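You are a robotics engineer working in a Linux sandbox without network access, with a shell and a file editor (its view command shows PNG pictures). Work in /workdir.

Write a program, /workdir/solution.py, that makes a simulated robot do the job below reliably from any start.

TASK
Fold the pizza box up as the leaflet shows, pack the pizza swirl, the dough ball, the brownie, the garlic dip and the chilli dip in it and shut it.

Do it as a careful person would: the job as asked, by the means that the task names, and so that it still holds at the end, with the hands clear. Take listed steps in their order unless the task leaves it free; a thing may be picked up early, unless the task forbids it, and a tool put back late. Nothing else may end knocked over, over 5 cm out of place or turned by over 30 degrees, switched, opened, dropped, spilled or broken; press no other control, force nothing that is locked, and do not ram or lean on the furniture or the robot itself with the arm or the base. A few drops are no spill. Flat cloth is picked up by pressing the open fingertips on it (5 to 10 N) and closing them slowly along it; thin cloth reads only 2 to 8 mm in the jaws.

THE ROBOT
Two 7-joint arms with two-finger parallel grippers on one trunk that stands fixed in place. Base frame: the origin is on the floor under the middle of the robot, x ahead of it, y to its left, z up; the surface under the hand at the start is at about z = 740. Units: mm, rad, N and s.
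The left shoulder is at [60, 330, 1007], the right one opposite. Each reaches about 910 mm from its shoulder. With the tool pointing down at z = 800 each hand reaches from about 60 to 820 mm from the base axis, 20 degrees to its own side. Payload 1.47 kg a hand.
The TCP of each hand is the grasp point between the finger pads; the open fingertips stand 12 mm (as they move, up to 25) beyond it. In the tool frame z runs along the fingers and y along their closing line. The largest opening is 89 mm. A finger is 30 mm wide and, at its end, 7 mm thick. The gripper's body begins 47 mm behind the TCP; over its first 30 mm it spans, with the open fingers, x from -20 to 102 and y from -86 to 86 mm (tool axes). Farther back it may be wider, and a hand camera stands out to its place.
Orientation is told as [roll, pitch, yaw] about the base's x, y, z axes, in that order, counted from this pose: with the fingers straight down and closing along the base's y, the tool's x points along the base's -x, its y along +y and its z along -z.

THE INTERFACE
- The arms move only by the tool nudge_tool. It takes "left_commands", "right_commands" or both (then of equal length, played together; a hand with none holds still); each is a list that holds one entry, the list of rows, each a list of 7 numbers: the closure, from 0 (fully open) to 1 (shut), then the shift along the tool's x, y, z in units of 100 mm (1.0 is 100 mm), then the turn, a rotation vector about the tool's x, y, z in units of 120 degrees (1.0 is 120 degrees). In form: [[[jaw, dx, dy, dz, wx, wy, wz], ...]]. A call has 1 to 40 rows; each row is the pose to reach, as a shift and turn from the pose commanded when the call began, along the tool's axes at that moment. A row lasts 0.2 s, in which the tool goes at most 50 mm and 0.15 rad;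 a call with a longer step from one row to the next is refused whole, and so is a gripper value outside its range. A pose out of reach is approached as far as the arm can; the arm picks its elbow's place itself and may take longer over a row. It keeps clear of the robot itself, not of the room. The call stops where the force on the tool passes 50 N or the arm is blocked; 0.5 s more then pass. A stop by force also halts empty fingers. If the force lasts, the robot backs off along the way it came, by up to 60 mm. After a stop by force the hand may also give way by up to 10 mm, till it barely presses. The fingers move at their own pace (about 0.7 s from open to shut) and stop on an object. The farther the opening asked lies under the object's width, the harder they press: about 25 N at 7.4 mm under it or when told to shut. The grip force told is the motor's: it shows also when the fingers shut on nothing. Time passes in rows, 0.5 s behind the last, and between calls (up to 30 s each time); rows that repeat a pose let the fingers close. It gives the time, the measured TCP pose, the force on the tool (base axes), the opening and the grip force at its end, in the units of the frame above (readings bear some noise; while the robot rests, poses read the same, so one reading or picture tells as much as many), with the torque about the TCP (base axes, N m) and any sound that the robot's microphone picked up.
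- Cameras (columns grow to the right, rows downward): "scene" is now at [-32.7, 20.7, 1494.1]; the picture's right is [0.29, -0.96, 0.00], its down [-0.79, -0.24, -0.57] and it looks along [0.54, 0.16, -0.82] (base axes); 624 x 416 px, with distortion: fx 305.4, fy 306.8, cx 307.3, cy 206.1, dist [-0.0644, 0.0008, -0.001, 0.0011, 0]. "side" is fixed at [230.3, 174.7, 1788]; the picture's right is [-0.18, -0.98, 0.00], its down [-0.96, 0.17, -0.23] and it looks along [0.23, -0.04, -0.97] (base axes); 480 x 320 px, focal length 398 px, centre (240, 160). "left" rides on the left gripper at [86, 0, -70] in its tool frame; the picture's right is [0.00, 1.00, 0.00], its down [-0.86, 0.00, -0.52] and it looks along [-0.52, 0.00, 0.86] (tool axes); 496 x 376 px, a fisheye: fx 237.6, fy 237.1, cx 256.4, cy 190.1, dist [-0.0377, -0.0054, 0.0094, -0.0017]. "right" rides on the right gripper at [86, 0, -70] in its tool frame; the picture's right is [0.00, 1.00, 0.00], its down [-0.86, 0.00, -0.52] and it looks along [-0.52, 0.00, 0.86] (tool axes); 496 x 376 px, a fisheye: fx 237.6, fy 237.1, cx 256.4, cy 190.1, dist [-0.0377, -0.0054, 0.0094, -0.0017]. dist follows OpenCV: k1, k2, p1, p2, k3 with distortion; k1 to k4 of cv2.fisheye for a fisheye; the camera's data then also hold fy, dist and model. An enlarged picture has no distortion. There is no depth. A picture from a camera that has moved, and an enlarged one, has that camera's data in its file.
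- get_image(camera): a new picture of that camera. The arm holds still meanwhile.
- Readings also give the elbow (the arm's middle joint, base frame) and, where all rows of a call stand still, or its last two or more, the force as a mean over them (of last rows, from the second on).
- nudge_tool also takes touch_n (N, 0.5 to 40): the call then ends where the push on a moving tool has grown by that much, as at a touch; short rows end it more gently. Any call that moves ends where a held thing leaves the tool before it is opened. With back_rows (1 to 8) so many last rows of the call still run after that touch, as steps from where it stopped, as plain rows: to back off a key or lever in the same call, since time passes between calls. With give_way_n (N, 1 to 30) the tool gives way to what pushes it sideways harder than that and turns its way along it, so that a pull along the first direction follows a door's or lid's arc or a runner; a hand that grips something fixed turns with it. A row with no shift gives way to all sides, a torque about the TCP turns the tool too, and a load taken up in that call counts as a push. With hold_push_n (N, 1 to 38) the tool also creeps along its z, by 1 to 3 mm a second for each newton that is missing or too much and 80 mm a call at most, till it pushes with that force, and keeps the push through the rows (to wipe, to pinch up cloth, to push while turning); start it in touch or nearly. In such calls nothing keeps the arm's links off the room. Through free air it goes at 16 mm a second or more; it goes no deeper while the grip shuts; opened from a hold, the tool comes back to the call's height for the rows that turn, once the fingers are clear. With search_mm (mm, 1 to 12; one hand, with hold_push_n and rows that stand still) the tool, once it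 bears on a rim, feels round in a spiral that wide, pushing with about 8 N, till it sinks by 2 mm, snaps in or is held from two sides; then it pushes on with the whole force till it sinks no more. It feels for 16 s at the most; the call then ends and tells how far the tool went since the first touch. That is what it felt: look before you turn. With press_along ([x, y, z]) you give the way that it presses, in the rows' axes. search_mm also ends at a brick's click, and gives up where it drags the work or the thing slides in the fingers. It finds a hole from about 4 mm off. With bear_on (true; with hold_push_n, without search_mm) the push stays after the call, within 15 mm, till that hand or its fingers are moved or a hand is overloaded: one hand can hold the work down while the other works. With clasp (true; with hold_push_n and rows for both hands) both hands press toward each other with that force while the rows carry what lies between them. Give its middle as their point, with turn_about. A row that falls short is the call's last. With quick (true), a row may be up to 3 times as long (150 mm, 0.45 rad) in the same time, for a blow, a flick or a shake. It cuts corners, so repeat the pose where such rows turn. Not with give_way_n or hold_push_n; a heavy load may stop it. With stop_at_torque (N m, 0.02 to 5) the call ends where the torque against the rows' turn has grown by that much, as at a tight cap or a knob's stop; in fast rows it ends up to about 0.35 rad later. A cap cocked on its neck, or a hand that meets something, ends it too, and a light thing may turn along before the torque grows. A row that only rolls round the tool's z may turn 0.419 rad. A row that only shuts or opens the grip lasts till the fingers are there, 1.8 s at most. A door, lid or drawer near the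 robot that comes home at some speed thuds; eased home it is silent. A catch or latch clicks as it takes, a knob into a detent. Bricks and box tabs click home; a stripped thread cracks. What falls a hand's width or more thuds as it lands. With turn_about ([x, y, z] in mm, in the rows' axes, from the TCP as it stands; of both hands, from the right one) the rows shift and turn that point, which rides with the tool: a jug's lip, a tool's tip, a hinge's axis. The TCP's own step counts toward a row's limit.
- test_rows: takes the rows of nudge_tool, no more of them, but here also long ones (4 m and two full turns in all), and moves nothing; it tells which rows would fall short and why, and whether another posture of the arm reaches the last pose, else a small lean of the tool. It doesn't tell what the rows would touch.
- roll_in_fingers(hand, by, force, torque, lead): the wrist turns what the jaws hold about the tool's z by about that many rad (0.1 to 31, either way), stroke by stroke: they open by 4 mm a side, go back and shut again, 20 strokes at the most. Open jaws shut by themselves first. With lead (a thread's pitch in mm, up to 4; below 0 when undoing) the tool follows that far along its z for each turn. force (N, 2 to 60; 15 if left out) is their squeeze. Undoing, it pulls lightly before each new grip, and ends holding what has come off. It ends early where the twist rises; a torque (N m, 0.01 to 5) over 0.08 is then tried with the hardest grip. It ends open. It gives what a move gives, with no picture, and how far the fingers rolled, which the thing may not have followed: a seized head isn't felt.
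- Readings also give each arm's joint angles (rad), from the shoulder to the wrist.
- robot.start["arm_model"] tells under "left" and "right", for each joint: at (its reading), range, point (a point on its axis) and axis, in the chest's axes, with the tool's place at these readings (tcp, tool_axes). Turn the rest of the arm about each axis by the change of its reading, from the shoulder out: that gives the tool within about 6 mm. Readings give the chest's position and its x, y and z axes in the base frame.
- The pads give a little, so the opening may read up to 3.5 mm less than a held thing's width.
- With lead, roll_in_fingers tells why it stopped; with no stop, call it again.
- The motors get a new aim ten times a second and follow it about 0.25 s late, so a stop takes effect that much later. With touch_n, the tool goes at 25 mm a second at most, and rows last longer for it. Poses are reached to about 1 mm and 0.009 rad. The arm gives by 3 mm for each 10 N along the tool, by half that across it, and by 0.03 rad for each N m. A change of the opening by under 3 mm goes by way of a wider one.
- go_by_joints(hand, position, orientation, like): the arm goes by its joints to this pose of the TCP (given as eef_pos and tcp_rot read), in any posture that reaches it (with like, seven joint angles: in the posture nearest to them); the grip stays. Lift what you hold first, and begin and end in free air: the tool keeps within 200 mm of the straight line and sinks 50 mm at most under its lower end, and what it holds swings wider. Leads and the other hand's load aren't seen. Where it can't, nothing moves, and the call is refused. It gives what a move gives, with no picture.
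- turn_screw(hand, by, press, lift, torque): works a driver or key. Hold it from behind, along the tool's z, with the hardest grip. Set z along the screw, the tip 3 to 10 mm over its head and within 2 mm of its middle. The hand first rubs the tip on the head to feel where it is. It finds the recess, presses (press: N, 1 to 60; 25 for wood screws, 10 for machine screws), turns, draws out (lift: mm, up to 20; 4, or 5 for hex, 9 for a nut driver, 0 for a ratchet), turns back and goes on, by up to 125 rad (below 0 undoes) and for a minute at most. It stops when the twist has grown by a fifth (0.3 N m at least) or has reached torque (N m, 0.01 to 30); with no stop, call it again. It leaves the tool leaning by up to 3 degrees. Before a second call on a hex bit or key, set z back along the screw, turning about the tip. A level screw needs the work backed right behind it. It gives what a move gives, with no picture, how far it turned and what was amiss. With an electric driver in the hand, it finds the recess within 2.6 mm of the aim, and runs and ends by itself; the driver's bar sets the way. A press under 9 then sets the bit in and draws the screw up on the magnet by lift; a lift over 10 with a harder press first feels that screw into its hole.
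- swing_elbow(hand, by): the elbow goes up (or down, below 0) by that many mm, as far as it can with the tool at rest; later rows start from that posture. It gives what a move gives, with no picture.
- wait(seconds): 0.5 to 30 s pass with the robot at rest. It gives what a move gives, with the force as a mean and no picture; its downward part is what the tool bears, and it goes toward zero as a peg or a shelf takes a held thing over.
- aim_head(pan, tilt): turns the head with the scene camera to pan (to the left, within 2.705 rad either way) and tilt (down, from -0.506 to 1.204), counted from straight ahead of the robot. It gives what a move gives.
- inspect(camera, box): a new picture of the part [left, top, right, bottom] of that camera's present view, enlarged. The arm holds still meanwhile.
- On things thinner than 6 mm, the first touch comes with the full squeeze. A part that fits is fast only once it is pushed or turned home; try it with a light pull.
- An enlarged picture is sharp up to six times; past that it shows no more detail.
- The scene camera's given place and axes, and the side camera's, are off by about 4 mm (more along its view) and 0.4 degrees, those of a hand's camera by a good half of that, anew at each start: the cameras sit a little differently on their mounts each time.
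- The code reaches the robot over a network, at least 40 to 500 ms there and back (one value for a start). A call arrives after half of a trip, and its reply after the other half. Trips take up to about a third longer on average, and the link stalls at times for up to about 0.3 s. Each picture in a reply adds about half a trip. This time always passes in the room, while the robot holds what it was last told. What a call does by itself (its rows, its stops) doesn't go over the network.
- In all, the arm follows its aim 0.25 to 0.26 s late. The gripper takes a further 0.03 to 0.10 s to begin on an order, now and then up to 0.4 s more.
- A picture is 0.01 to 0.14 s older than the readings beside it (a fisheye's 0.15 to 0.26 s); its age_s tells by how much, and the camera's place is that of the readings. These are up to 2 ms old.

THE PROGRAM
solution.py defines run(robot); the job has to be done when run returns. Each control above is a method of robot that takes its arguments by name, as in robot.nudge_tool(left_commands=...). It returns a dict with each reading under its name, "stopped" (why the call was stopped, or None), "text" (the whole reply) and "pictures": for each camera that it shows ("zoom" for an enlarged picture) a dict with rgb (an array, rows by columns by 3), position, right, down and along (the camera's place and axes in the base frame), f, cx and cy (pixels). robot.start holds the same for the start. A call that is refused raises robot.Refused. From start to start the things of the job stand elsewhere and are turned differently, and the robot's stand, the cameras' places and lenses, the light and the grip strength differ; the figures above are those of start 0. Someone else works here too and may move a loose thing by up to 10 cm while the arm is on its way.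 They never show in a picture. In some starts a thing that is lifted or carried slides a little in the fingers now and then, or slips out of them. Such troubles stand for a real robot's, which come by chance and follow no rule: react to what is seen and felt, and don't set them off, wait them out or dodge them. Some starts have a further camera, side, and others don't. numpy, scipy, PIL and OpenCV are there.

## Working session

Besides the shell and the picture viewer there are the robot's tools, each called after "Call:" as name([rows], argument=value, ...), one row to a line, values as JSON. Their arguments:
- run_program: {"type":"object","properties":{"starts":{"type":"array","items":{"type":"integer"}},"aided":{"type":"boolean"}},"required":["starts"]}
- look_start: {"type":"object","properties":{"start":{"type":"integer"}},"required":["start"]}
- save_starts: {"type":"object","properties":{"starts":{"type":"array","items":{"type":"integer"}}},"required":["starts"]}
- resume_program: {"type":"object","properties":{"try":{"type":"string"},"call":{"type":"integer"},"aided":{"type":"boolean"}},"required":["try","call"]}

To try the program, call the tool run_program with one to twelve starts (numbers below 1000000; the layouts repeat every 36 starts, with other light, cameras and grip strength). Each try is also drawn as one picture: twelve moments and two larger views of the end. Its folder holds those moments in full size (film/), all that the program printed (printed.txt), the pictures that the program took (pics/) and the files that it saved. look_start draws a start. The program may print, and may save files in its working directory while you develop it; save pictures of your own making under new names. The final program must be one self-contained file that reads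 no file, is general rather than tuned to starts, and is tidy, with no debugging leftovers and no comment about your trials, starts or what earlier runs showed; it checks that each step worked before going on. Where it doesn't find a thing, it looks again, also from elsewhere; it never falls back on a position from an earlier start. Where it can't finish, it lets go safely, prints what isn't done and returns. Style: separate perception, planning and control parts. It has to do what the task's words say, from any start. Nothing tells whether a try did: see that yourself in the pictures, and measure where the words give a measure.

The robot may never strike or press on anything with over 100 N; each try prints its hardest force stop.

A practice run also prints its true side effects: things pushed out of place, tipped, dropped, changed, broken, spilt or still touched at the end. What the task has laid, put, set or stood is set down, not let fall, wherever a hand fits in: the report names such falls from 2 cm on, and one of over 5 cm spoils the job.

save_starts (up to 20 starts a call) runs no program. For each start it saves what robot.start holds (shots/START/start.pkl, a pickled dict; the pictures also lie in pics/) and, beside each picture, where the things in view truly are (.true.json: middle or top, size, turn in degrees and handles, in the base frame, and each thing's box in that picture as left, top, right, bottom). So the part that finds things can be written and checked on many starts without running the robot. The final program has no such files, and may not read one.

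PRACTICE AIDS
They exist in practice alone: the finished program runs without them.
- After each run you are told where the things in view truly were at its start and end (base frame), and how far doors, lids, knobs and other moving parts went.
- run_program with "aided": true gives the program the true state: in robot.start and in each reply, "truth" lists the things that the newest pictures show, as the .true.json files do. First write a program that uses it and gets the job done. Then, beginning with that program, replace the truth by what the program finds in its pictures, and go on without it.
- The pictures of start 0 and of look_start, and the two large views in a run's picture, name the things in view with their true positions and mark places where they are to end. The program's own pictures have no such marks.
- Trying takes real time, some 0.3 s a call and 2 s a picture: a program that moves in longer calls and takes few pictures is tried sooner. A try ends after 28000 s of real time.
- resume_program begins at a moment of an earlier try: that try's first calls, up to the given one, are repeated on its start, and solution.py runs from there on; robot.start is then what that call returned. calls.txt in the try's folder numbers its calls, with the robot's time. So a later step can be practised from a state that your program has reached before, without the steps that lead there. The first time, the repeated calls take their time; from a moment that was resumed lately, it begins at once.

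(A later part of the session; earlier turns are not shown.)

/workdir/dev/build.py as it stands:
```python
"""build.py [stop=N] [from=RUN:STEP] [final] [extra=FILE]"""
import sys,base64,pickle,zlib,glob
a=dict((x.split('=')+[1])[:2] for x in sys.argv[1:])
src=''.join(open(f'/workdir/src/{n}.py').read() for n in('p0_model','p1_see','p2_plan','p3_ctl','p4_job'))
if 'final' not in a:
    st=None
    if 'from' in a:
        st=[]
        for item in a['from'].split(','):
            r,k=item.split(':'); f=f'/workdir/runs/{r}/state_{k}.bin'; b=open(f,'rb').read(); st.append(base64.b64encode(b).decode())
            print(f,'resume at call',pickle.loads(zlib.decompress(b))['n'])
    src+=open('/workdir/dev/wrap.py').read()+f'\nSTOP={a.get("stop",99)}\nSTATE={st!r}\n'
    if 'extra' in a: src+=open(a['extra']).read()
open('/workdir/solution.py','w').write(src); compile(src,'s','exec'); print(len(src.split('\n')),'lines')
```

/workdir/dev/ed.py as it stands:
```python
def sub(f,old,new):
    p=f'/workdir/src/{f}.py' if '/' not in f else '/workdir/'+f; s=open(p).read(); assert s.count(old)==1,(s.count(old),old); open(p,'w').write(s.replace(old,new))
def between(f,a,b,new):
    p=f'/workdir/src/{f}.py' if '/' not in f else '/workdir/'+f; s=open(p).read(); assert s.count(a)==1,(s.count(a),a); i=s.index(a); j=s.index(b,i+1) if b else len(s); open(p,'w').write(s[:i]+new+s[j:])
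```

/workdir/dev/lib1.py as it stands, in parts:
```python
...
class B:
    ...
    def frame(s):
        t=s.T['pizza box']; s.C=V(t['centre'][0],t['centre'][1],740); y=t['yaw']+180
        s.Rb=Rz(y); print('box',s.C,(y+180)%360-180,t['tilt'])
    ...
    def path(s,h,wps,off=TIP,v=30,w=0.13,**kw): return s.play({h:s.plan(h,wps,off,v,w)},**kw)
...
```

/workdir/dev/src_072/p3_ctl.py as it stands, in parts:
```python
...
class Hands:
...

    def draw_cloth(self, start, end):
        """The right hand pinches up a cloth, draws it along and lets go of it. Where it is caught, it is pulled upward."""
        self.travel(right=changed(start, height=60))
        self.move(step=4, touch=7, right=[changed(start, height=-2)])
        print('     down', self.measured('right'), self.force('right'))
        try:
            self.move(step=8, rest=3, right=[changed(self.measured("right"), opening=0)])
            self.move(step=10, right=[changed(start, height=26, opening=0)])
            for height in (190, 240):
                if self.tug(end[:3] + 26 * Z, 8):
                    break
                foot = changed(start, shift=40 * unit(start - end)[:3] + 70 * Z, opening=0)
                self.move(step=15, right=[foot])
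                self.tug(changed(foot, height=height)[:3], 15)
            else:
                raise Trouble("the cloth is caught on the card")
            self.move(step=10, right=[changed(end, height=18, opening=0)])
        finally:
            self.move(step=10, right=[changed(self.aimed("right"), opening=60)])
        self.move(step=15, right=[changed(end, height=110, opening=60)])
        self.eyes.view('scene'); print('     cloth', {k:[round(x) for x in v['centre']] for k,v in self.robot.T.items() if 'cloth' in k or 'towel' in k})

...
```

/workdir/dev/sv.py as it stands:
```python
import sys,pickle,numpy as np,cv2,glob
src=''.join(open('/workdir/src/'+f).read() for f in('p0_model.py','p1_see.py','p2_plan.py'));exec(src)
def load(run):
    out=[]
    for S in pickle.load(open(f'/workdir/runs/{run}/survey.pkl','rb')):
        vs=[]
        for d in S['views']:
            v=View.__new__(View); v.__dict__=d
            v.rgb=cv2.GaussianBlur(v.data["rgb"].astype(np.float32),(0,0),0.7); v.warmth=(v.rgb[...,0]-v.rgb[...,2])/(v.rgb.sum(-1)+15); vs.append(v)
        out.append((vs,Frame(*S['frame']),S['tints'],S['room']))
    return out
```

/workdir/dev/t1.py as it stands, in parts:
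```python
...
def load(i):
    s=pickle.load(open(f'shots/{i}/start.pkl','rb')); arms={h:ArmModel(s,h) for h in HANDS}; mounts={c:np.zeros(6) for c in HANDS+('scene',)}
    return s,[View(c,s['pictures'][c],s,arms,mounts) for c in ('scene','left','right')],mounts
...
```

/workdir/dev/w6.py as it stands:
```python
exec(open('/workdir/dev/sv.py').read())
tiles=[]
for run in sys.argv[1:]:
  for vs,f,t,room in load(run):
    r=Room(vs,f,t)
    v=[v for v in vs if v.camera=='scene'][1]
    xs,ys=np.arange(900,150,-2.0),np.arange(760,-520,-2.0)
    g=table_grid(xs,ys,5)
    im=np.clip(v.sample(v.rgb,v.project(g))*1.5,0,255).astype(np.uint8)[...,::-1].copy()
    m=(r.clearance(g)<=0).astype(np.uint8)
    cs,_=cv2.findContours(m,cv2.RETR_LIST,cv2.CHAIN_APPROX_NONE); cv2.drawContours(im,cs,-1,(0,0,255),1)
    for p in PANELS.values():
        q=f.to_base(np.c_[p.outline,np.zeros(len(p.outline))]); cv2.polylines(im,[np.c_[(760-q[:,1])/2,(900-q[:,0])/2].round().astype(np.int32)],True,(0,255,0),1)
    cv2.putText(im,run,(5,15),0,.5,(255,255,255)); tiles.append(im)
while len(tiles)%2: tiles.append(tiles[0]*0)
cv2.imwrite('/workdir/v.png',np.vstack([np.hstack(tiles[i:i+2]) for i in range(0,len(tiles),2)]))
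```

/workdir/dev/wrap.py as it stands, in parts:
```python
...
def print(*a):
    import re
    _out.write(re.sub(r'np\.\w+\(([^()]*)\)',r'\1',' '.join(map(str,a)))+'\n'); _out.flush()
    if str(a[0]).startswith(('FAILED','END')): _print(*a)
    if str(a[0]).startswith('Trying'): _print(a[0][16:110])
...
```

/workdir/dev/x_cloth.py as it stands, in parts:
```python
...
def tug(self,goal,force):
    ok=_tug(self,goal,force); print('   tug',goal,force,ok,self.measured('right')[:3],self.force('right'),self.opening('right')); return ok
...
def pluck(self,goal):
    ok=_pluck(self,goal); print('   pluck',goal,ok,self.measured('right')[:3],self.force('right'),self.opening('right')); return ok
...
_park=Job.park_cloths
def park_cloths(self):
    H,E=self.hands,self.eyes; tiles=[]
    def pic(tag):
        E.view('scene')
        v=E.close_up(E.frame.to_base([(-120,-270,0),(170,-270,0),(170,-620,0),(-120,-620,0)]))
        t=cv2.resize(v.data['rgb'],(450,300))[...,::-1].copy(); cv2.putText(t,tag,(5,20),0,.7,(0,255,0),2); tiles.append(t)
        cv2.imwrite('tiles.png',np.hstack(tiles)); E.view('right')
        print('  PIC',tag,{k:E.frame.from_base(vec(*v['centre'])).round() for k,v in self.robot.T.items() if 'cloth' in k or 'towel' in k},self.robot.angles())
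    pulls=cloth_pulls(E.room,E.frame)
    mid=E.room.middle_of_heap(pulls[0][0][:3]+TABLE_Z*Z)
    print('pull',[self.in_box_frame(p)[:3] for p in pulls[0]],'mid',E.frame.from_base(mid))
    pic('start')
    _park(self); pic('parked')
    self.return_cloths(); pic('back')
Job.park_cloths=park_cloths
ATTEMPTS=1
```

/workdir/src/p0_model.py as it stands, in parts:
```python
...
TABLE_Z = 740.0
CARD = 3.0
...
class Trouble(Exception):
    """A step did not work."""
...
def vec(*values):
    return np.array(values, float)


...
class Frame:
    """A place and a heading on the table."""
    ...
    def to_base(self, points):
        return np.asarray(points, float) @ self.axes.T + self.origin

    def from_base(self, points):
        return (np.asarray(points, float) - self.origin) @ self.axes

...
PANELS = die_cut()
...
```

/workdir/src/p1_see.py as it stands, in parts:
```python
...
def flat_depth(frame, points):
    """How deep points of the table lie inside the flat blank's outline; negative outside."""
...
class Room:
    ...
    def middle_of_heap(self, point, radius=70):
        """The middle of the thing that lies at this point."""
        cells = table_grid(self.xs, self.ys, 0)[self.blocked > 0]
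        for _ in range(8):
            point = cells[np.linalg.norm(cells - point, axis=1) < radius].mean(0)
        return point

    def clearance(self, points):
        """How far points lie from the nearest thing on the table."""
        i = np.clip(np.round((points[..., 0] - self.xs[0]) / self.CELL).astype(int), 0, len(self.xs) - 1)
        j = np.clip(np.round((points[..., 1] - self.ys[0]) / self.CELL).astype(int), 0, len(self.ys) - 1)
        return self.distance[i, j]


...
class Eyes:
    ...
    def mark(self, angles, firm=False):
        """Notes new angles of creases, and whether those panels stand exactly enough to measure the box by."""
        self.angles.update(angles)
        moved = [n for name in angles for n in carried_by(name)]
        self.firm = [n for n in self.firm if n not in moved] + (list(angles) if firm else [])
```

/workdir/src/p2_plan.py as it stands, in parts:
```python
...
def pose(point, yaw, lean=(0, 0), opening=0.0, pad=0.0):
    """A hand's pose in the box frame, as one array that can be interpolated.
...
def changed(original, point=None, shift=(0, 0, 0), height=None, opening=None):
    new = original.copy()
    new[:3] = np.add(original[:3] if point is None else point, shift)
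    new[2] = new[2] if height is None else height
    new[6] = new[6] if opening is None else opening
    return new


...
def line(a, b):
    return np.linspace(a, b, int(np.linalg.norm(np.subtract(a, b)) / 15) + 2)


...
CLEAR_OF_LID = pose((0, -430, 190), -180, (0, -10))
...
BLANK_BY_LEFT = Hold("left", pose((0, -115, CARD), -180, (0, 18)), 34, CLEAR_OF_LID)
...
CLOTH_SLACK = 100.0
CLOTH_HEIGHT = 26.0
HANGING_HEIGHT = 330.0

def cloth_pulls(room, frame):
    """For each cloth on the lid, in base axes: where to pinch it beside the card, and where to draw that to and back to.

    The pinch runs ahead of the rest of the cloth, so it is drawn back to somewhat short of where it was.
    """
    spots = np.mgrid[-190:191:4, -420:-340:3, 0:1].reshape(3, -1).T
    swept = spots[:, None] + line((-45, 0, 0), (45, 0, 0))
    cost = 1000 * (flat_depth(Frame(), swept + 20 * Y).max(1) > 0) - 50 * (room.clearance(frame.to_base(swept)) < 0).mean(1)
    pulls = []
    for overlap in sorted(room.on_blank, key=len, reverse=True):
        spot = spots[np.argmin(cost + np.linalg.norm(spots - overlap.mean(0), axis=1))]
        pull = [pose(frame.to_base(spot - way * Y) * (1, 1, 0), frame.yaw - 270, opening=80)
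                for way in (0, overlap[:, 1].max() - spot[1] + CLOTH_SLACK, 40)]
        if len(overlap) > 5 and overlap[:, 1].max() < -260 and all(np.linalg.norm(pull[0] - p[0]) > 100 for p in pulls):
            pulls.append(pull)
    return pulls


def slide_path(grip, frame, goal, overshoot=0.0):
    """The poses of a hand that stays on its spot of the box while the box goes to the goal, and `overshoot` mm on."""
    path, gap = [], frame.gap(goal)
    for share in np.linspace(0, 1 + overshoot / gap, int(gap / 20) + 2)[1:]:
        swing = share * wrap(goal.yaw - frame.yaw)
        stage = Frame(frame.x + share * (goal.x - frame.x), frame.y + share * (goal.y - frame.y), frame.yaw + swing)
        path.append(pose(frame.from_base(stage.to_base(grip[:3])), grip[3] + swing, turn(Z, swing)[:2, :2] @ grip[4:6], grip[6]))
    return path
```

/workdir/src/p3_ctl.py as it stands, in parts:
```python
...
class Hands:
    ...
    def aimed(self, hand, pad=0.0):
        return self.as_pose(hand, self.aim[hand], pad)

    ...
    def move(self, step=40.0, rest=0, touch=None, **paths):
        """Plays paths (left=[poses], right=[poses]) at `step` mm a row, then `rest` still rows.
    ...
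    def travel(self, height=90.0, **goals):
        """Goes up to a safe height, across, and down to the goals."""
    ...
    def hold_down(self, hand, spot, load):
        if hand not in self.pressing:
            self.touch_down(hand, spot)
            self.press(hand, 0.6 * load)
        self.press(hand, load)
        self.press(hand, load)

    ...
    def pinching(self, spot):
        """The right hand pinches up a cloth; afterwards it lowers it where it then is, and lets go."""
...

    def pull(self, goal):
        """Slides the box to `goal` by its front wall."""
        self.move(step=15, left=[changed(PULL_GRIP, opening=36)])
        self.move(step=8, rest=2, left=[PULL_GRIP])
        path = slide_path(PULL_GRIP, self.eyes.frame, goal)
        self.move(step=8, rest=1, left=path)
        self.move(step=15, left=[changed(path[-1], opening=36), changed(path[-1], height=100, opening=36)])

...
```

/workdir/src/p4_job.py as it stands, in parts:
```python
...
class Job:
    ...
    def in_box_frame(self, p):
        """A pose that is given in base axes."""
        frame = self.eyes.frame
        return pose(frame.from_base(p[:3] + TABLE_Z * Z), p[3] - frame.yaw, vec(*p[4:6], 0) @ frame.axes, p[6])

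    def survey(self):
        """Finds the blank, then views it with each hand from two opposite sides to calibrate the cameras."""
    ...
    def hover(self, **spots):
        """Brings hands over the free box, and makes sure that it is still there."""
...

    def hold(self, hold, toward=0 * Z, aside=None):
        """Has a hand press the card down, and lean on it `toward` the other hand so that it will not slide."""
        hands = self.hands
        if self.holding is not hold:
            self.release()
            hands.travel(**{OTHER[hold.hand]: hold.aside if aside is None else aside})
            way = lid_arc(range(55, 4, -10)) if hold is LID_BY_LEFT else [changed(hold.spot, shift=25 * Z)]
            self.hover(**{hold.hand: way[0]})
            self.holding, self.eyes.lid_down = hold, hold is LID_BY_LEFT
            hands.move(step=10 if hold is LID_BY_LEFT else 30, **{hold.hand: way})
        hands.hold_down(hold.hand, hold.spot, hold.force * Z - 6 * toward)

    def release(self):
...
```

```bash
cd /workdir && python - <<'EOF'
import json,glob,numpy as np
for s in (13,19,21,26,27,32):
    T={}
    for f in glob.glob(f'shots/{s}/pics/*.true.json'):
        d=json.load(open(f))
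        for t in (d if isinstance(d,list) else d.get('things',[])):
            T[t['name']]=t
    print(s,[k for k in T if 'pizza' not in k])
EOF
python dev/w6.py 078_start13 078_start32 078_start27; python - <<'EOF'
import cv2,numpy as np
a=[cv2.imread(f'/workdir/shots/{s}/pics/000_scene.png') for s in (13,32)]
v=cv2.imread('/workdir/v.png'); print(v.shape)
top=np.hstack([cv2.resize(x,(624,416)) for x in a]); v=cv2.resize(v,(1248,int(v.shape[0]*1248/v.shape[1])))
cv2.imwrite('/workdir/v2.png',np.vstack([top,v]))
EOF
```

```text
13 ['dough ball', 'brownie', 'garlic dip', 'chilli dip', 'white serving board']
19 ['dough ball', 'brownie', 'garlic dip', 'chilli dip', 'white serving board']
21 ['dough ball', 'brownie', 'garlic dip', 'chilli dip', 'white serving board']
26 ['dough ball', 'brownie', 'garlic dip', 'chilli dip', 'white serving board']
27 ['dough ball', 'brownie', 'garlic dip', 'chilli dip', 'white serving board']
32 ['dough ball', 'brownie', 'garlic dip', 'chilli dip', 'white serving board']
(750, 1280, 3)
```

View /workdir/v2.png

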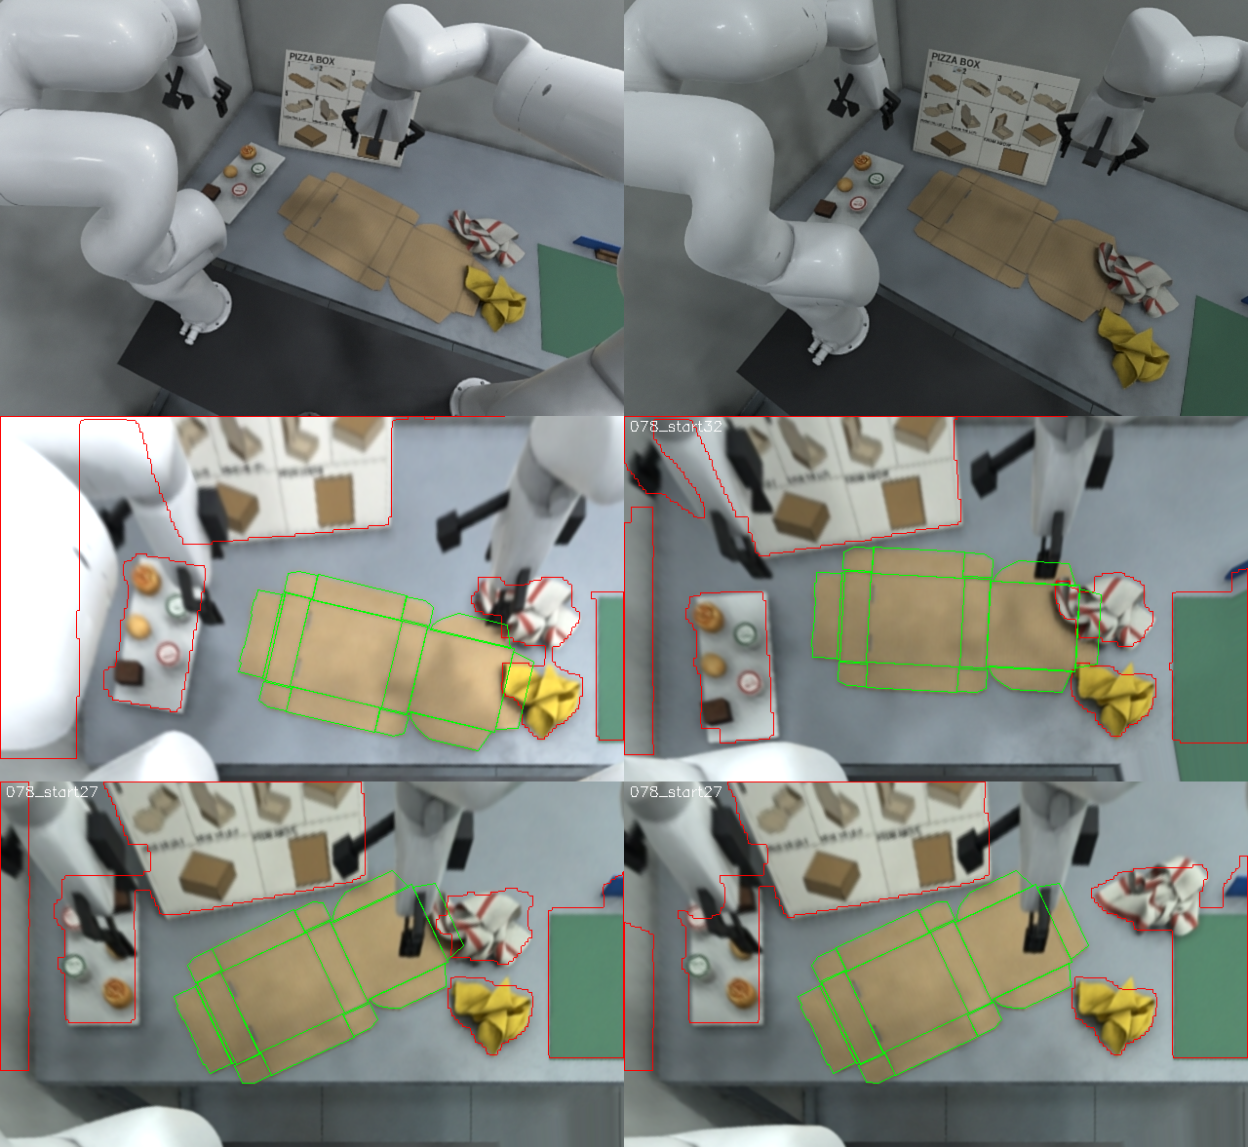

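```bash
cd /workdir && cat > /tmp/ed1.py <<'EOF'
exec(open('/workdir/dev/ed.py').read())
between('p2_plan','def cloth_pulls(room, frame):','def slide_path(','''Cloth = namedtuple("Cloth", "pinch hold parked home")


def cloth_on_lid(room, frame):
    """How to get the largest cloth on the lid off it, or None.

    Where it lies on the flap alone, it is pinched beside the card and drawn off. Where it lies over the flap's crease,
    it is pinched there and lifted off, while the other hand keeps the lid down at `hold`.
    """
    overlap = max((o for o in room.on_blank if len(o) > 5 and o[:, 1].max() < -260), key=len, default=None)
    if overlap is None:
        return None
    spots = np.mgrid[-190:191:4, -420:-340:3, 0:1].reshape(3, -1).T
    swept = spots[:, None] + line((-45, 0, 0), (45, 0, 0))
    cost = 1000 * (flat_depth(Frame(), swept + 20 * Y).max(1) > 0) - 50 * (room.clearance(frame.to_base(swept)) < 0).mean(1)
    spot = spots[np.argmin(cost + np.linalg.norm(spots - overlap.mean(0), axis=1))]
    middle, reach = frame.from_base(room.middle_of_heap(frame.to_base(spot))), overlap[:, 1].max()
    hold, parked = None, spot - (reach - spot[1] + CLOTH_SLACK) * Y
    if reach > PANELS["flap"].hinge[1]:
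        x = np.clip(overlap[overlap[:, 1] > reach - 25, 0].mean(), -45, 45)
        spot, hold = vec(x, reach - 35, 0), pose((x, reach + 22, CARD), -180, (0, 42))
    return Cloth(pose(spot, -270, opening=75), hold, parked, vec(parked[0], middle[1], 0))


''')
between('p4_job','    def park_cloths(self):','    def hold(self, hold','''    def park_cloths(self):
        """Takes off the lid what cloth lies on it."""
        eyes = self.eyes
        if self.attempt:
            self.survey()
        for _ in range(3):
            cloth = cloth_on_lid(eyes.room, eyes.frame)
            if cloth is None:
                return
            (self.draw_off if cloth.hold is None else self.lift_off)(cloth)
            self.parked.append([pose(eyes.frame.to_base(point) - TABLE_Z * Z, cloth.pinch[3] + eyes.frame.yaw, opening=80)
                                for point in (cloth.parked, cloth.home)])
            self.release()
            self.survey()
        raise Trouble("a cloth still lies on the lid")

    def draw_off(self, cloth):
        self.hold(BLANK_BY_LEFT)
        self.hands.draw_cloth(cloth.pinch, cloth.parked)

    def lift_off(self, cloth):
        hands = self.hands
        hands.travel(right=CLEAR_OF_LID)
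        self.hover(left=changed(cloth.hold, shift=30 * Y))
        with hands.pinching(cloth.pinch):
            hands.move(left=[changed(cloth.hold, shift=(0, 20, 30))])
            hands.hold_down("left", cloth.hold, 16 * Z)
            self.eyes.mark({"flap": 20})
            if not hands.pluck(cloth.pinch[:3] + HANGING_HEIGHT * Z):
                raise Trouble("the cloth is caught on the card")
            hands.move(step=20, right=[changed(hands.aimed("right"), cloth.parked, height=HANGING_HEIGHT)])

    def return_cloths(self):
        while self.parked:
            parked, home = map(self.in_box_frame, self.parked[-1])
            self.hands.draw_cloth(parked, home[:3])
            self.parked.pop()

''')
sub('p3_ctl','''    def pull(self, goal):''','''    def draw_cloth(self, start, end):
        with self.pinching(start):
            arrived = self.tug(end + CLOTH_HEIGHT * Z, 12)
            self.move(step=10, right=[changed(start, end if arrived else None, height=CLOTH_HEIGHT, opening=0)])
        if not arrived:
            raise Trouble("the cloth does not come along")

    def pull(self, goal):''')
sub('dev/x_cloth.py','''    pulls=cloth_pulls(E.room,E.frame)
    mid=E.room.middle_of_heap(pulls[0][0][:3]+TABLE_Z*Z)
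    print('pull',[self.in_box_frame(p)[:3] for p in pulls[0]],'mid',E.frame.from_base(mid))
''','''    print(cloth_on_lid(E.room,E.frame))
''')
EOF
python /tmp/ed1.py; python dev/build.py stop=2 extra=dev/x_cloth.py; python - <<'EOF'
import sys; sys.path.insert(0,'/workdir')
src=open('/workdir/src/p0_model.py').read(); exec(src); print(PANELS['flap'].hinge, PANELS['lid'].hinge)
EOF
```

```text
2007 lines
[   0.  -333.     1.5] [   0.  -149.7    1.5]
```

Call:
run_program(starts=[13,32,68], aided=true)

```text
start 13: the program ran to its end; ended at 287 s after 164 calls; force stops 0; side effects: yellow cloth was pushed out of place; picture: runs/079_start13/film.png
truly, at the start (base frame, mm): pizza box middle [413.0, 51.0, 741.0], turned 167.0 degrees; pizza swirl middle [550.0, 451.0, 761.0], turned -101.0 degrees; pizza box inside top [413.0, 49.0, 743.0], turned 167.0 degrees; dough ball middle [456.0, 468.0, 764.0], turned -61.0 degrees; brownie middle [363.0, 486.0, 760.0], turned -93.0 degrees; garlic dip middle [489.0, 383.0, 762.0], turned 79.0 degrees; chilli dip middle [395.0, 401.0, 762.0], turned 99.0 degrees; pizza box left side middle [528.0, 24.0, 741.0], turned to -0.0 degrees (shut 90.0, open 0.0); white serving board middle [449.0, 429.0, 745.0], turned 79.0 degrees; pizza box front wall middle [441.0, 171.0, 742.0], turned to 0.1 degrees (shut 90.0, open 0.0); pizza box back wall middle [385.0, -69.0, 742.0], turned to 0.0 degrees (shut 90.0, open 0.0); pizza box left front ear middle [556.0, 144.0, 742.0], turned to 0.1 degrees (shut 90.0, open 0.0); pizza box left back ear middle [501.0, -95.0, 742.0], turned to 0.0 degrees (shut 90.0, open 0.0); pizza box wall top middle [448.0, 200.0, 742.0], turned to -0.0 degrees (shut 90.0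, open 0.0); pizza box right side middle [298.0, 77.0, 741.0], turned to 0.0 degrees (shut 90.0, open 0.0); pizza box inner wall middle [454.0, 229.0, 742.0], turned to -0.0 degrees (shut 90.0, open 0.0)
truly, at the end (base frame, mm): pizza box middle [410.0, 52.0, 741.0], turned 168.0 degrees; pizza swirl middle [550.0, 451.0, 761.0], turned -101.0 degrees; pizza box inside top [410.0, 51.0, 743.0], turned 168.0 degrees; dough ball middle [456.0, 468.0, 764.0], turned -61.0 degrees; brownie middle [363.0, 486.0, 760.0], turned -93.0 degrees; garlic dip middle [489.0, 383.0, 762.0], turned 79.0 degrees; chilli dip middle [395.0, 401.0, 762.0], turned 99.0 degrees; pizza box lid middle [360.0, -184.0, 742.0], turned to 0.4 degrees (shut 90.0, open 0.0); pizza box inner wall middle [449.0, 231.0, 742.0], turned to 0.0 degrees (shut 90.0, open 0.0); pizza box wall top middle [443.0, 202.0, 742.0], turned to 0.0 degrees (shut 90.0, open 0.0); pizza box right front ear middle [321.0, 197.0, 742.0], turned to 0.4 degrees (shut 90.0, open 0.0); pizza box left lid wing middle [465.0, -210.0, 743.0], turned to 1.5 degrees (shut 90.0, open 0.0); pizza box front wall middle [436.0, 173.0, 742.0], turned to 0.2 degrees (shut 90.0, open 0.0); pizza box back wall middle [385.0, -68.0, 742.0], turned to 0.0 degrees (shut 90.0, open 0.0); pizza box lid flap middle [336.0, -294.0, 748.0], turned to 13.1 degrees (shut 90.0, open 0.0); pizza box right lid wing middle [254.0, -164.0, 742.0], turned to 0.8 degrees (shut 90.0, open 0.0)
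truly, parts that move: pizza box left side turns from 90 (shut) to 0 (open) degrees: -0 at the start, -0 to 0.2 on the way, 0.1 at the end; pizza box front wall turns from 90 (shut) to 0 (open) degrees: 0.1 at the start, 0 to 0.2 on the way, 0.2 at the end; pizza box back wall turns from 90 (shut) to 0 (open) degrees: 0 at the start, -0.1 to 1.5 on the way, 0 at the end; pizza box left front ear turns from 90 (shut) to 0 (open) degrees: 0.1 at the start, 0.1 to 0.2 on the way, 0.2 at the end; pizza box left back ear turns from 90 (shut) to 0 (open) degrees: 0 at the start, 0 to 0.1 on the way, 0.1 at the end; pizza box wall top turns from 90 (shut) to 0 (open) degrees: -0 at the start, -0 to -0 on the way, 0 at the end; pizza box right side turns from 90 (shut) to 0 (open) degrees: 0 at the start, 0 to 0.7 on the way, 0.5 at the end; pizza box inner wall turns from 90 (shut) to 0 (open) degrees: -0 at the start, -0 to -0 on the way, 0 at the end
FAILED call 159 Trouble('stopped in row 3 (left hand): the arm was blocked (forearm on something outside); the commanded pose is now the measured one') @ perform:1485 > park_cloths:2003 > park_cloths:1595 > survey:1522 > move:1187 k3=13 Fw=2 Nw=1

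start 32: the program ran to its end; ended at 82 s after 66 calls; force stops 0; side effects: none; picture: runs/079_start32/film.png
truly, at the start (base frame, mm): pizza box middle [482.0, 163.0, 741.0], turned 177.0 degrees; pizza swirl middle [474.0, 575.0, 761.0], turned -85.0 degrees; pizza box inside top [482.0, 161.0, 743.0], turned 177.0 degrees; dough ball middle [379.0, 567.0, 764.0], turned -45.0 degrees; brownie middle [285.0, 559.0, 760.0], turned -77.0 degrees; garlic dip middle [434.0, 493.0, 762.0], turned 95.0 degrees; chilli dip middle [338.0, 486.0, 762.0], turned 115.0 degrees; white serving board middle [383.0, 527.0, 745.0], turned 95.0 degrees; pizza box left back ear middle [593.0, 34.0, 741.0], turned to 0.0 degrees (shut 90.0, open 0.0); pizza box back wall middle [476.0, 40.0, 742.0], turned to 0.1 degrees (shut 90.0, open 0.0); pizza box left lid wing middle [577.0, -87.0, 743.0], turned to -0.0 degrees (shut 90.0, open 0.0); pizza box lid middle [469.0, -78.0, 743.0], turned to 0.7 degrees (shut 90.0, open 0.0); pizza box inner wall middle [491.0, 345.0, 742.0], turned to 0.0 degrees (shut 90.0, open 0.0); pizza box wall top middle [490.0, 316.0, 742.0], turned to 0.0 degrees (shut 90.0, open 0.0); pizza box left side middle [600.0, 157.0, 741.0], turned to 0.0 degrees (shut 90.0, open 0.0); pizza box right front ear middle [370.0, 291.0, 742.0], turned to 0.0 degrees (shut 90.0, open 0.0)
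truly, at the end (base frame, mm): pizza box middle [495.0, 155.0, 742.0], turned 178.0 degrees; pizza swirl middle [474.0, 575.0, 761.0], turned -85.0 degrees; pizza box inside top [495.0, 153.0, 743.0], turned 178.0 degrees; dough ball middle [379.0, 567.0, 764.0], turned -45.0 degrees; brownie middle [285.0, 559.0, 760.0], turned -77.0 degrees; garlic dip middle [434.0, 493.0, 762.0], turned 95.0 degrees; chilli dip middle [338.0, 486.0, 762.0], turned 115.0 degrees; pizza box lid middle [485.0, -86.0, 744.0], turned to 1.8 degrees (shut 90.0, open 0.0); red-striped towel middle [501.0, -210.0, 765.0]; pizza box lid flap middle [480.0, -198.0, 753.0], turned to 14.4 degrees (shut 90.0, open 0.0); pizza box left lid wing middle [592.0, -94.0, 744.0], turned to -0.0 degrees (shut 90.0, open 0.0); pizza box back wall middle [490.0, 32.0, 742.0], turned to -0.4 degrees (shut 90.0, open 0.0); pizza box right lid wing middle [377.0, -85.0, 744.0], turned to -0.0 degrees (shut 90.0, open 0.0); pizza box left back ear middle [607.0, 28.0, 742.0], turned to 0.5 degrees (shut 90.0, open 0.0); pizza box right back ear middle [372.0, 38.0, 742.0], turned to 0.2 degrees (shut 90.0, open 0.0); yellow cloth middle [318.0, -254.0, 760.0]
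truly, parts that move: pizza box left back ear turns from 90 (shut) to 0 (open) degrees: 0 at the start, 0 to 0.5 on the way, 0.5 at the end; pizza box back wall turns from 90 (shut) to 0 (open) degrees: 0.1 at the start, -0.5 to 1.1 on the way, -0.4 at the end; pizza box left lid wing turns from 90 (shut) to 0 (open) degrees: -0 at the start, -0 to -0 on the way, -0 at the end; pizza box lid turns from 90 (shut) to 0 (open) degrees: 0.7 at the start, 0 to 15.5 on the way, 1.8 at the end; pizza box inner wall turns from 90 (shut) to 0 (open) degrees: 0 at the start, 0 to 0 on the way, 0 at the end; pizza box wall top turns from 90 (shut) to 0 (open) degrees: 0 at the start, 0 to 0 on the way, 0 at the end; pizza box left side turns from 90 (shut) to 0 (open) degrees: 0 at the start, 0 to 0.1 on the way, 0.1 at the end; pizza box right front ear turns from 90 (shut) to 0 (open) degrees: 0 at the start, 0 to 0 on the way, 0 at the end
FAILED call 61 Trouble('the cloth is caught on the card') @ perform:1485 > park_cloths:2003 > park_cloths:1591 > lift_off:1611 k2=1 k3=14

start 68: the program ran to its end; ended at 80 s after 51 calls; force stops 1, the hardest at 50 N; side effects: red towel was pushed out of place; red towel is still touched; picture: runs/079_start68/film.png
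truly, at the start (base frame, mm): pizza box middle [482.0, 163.0, 741.0], turned 177.0 degrees; pizza swirl middle [474.0, 575.0, 761.0], turned -85.0 degrees; pizza box inside top [482.0, 161.0, 743.0], turned 177.0 degrees; dough ball middle [379.0, 567.0, 764.0], turned -45.0 degrees; brownie middle [285.0, 559.0, 760.0], turned -77.0 degrees; garlic dip middle [434.0, 493.0, 762.0], turned 95.0 degrees; chilli dip middle [338.0, 486.0, 762.0], turned 115.0 degrees; pizza box right back ear middle [358.0, 46.0, 742.0], turned to 0.0 degrees (shut 90.0, open 0.0); pizza box right side middle [364.0, 169.0, 741.0], turned to 0.0 degrees (shut 90.0, open 0.0); pizza box back wall middle [476.0, 40.0, 742.0], turned to 0.1 degrees (shut 90.0, open 0.0); pizza box right lid wing middle [361.0, -76.0, 743.0], turned to -0.0 degrees (shut 90.0, open 0.0); pizza box right front ear middle [370.0, 291.0, 742.0], turned to 0.0 degrees (shut 90.0, open 0.0); white serving board middle [383.0, 527.0, 745.0], turned 95.0 degrees; pizza box lid middle [469.0, -78.0, 743.0], turned to 0.7 degrees (shut 90.0, open 0.0); pizza box left back ear middle [593.0, 34.0, 741.0], turned to 0.0 degrees (shut 90.0, open 0.0); pizza box left side middle [600.0, 157.0, 741.0], turned to 0.0 degrees (shut 90.0, open 0.0)
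truly, at the end (base frame, mm): pizza box middle [485.0, 171.0, 742.0], turned 177.0 degrees; pizza swirl middle [474.0, 575.0, 761.0], turned -85.0 degrees; pizza box inside top [485.0, 169.0, 743.0], turned 177.0 degrees; dough ball middle [379.0, 567.0, 764.0], turned -45.0 degrees; brownie middle [285.0, 559.0, 760.0], turned -77.0 degrees; garlic dip middle [434.0, 493.0, 762.0], turned 95.0 degrees; chilli dip middle [338.0, 486.0, 762.0], turned 115.0 degrees; red-striped towel middle [482.0, -184.0, 772.0]; pizza box lid middle [473.0, -70.0, 741.0], turned to 0.0 degrees (shut 90.0, open 0.0); pizza box lid flap middle [468.0, -182.0, 748.0], turned to 17.2 degrees (shut 90.0, open 0.0); pizza box left lid wing middle [581.0, -78.0, 742.0], turned to 1.2 degrees (shut 90.0, open 0.0); pizza box back wall middle [479.0, 48.0, 742.0], turned to -0.0 degrees (shut 90.0, open 0.0); pizza box right lid wing middle [365.0, -68.0, 742.0], turned to 0.5 degrees (shut 90.0, open 0.0); pizza box left back ear middle [597.0, 43.0, 742.0], turned to 0.3 degrees (shut 90.0, open 0.0); pizza box right back ear middle [361.0, 54.0, 742.0], turned to 0.3 degrees (shut 90.0, open 0.0); yellow cloth middle [318.0, -254.0, 760.0]
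truly, parts that move: pizza box right back ear turns from 90 (shut) to 0 (open) degrees: 0 at the start, 0 to 0.3 on the way, 0.3 at the end; pizza box right side turns from 90 (shut) to 0 (open) degrees: 0 at the start, 0 to 0 on the way, 0 at the end; pizza box back wall turns from 90 (shut) to 0 (open) degrees: 0.1 at the start, -0.1 to 2 on the way, -0 at the end; pizza box right lid wing turns from 90 (shut) to 0 (open) degrees: -0 at the start, -0 to 0.5 on the way, 0.5 at the end; pizza box right front ear turns from 90 (shut) to 0 (open) degrees: 0 at the start, 0 to 0 on the way, 0 at the end; pizza box lid turns from 90 (shut) to 0 (open) degrees: 0.7 at the start, -0.1 to 10.3 on the way, 0 at the end; pizza box left back ear turns from 90 (shut) to 0 (open) degrees: 0 at the start, 0 to 0.3 on the way, 0.3 at the end; pizza box left side turns from 90 (shut) to 0 (open) degrees: 0 at the start, 0 to 0 on the way, 0 at the end
FAILED call 46 Trouble('stopped in row 2 (left hand): the force on the tool passed its limit at 50 N (the readings are from after the stop); the commanded pose is now the measured one') @ perform:1485 > park_cloths:2003 > park_cloths:1591 > lift_off:1610 > pluck:1990 > pluck:1324 > move:1187 k3=17 Fw=1
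```

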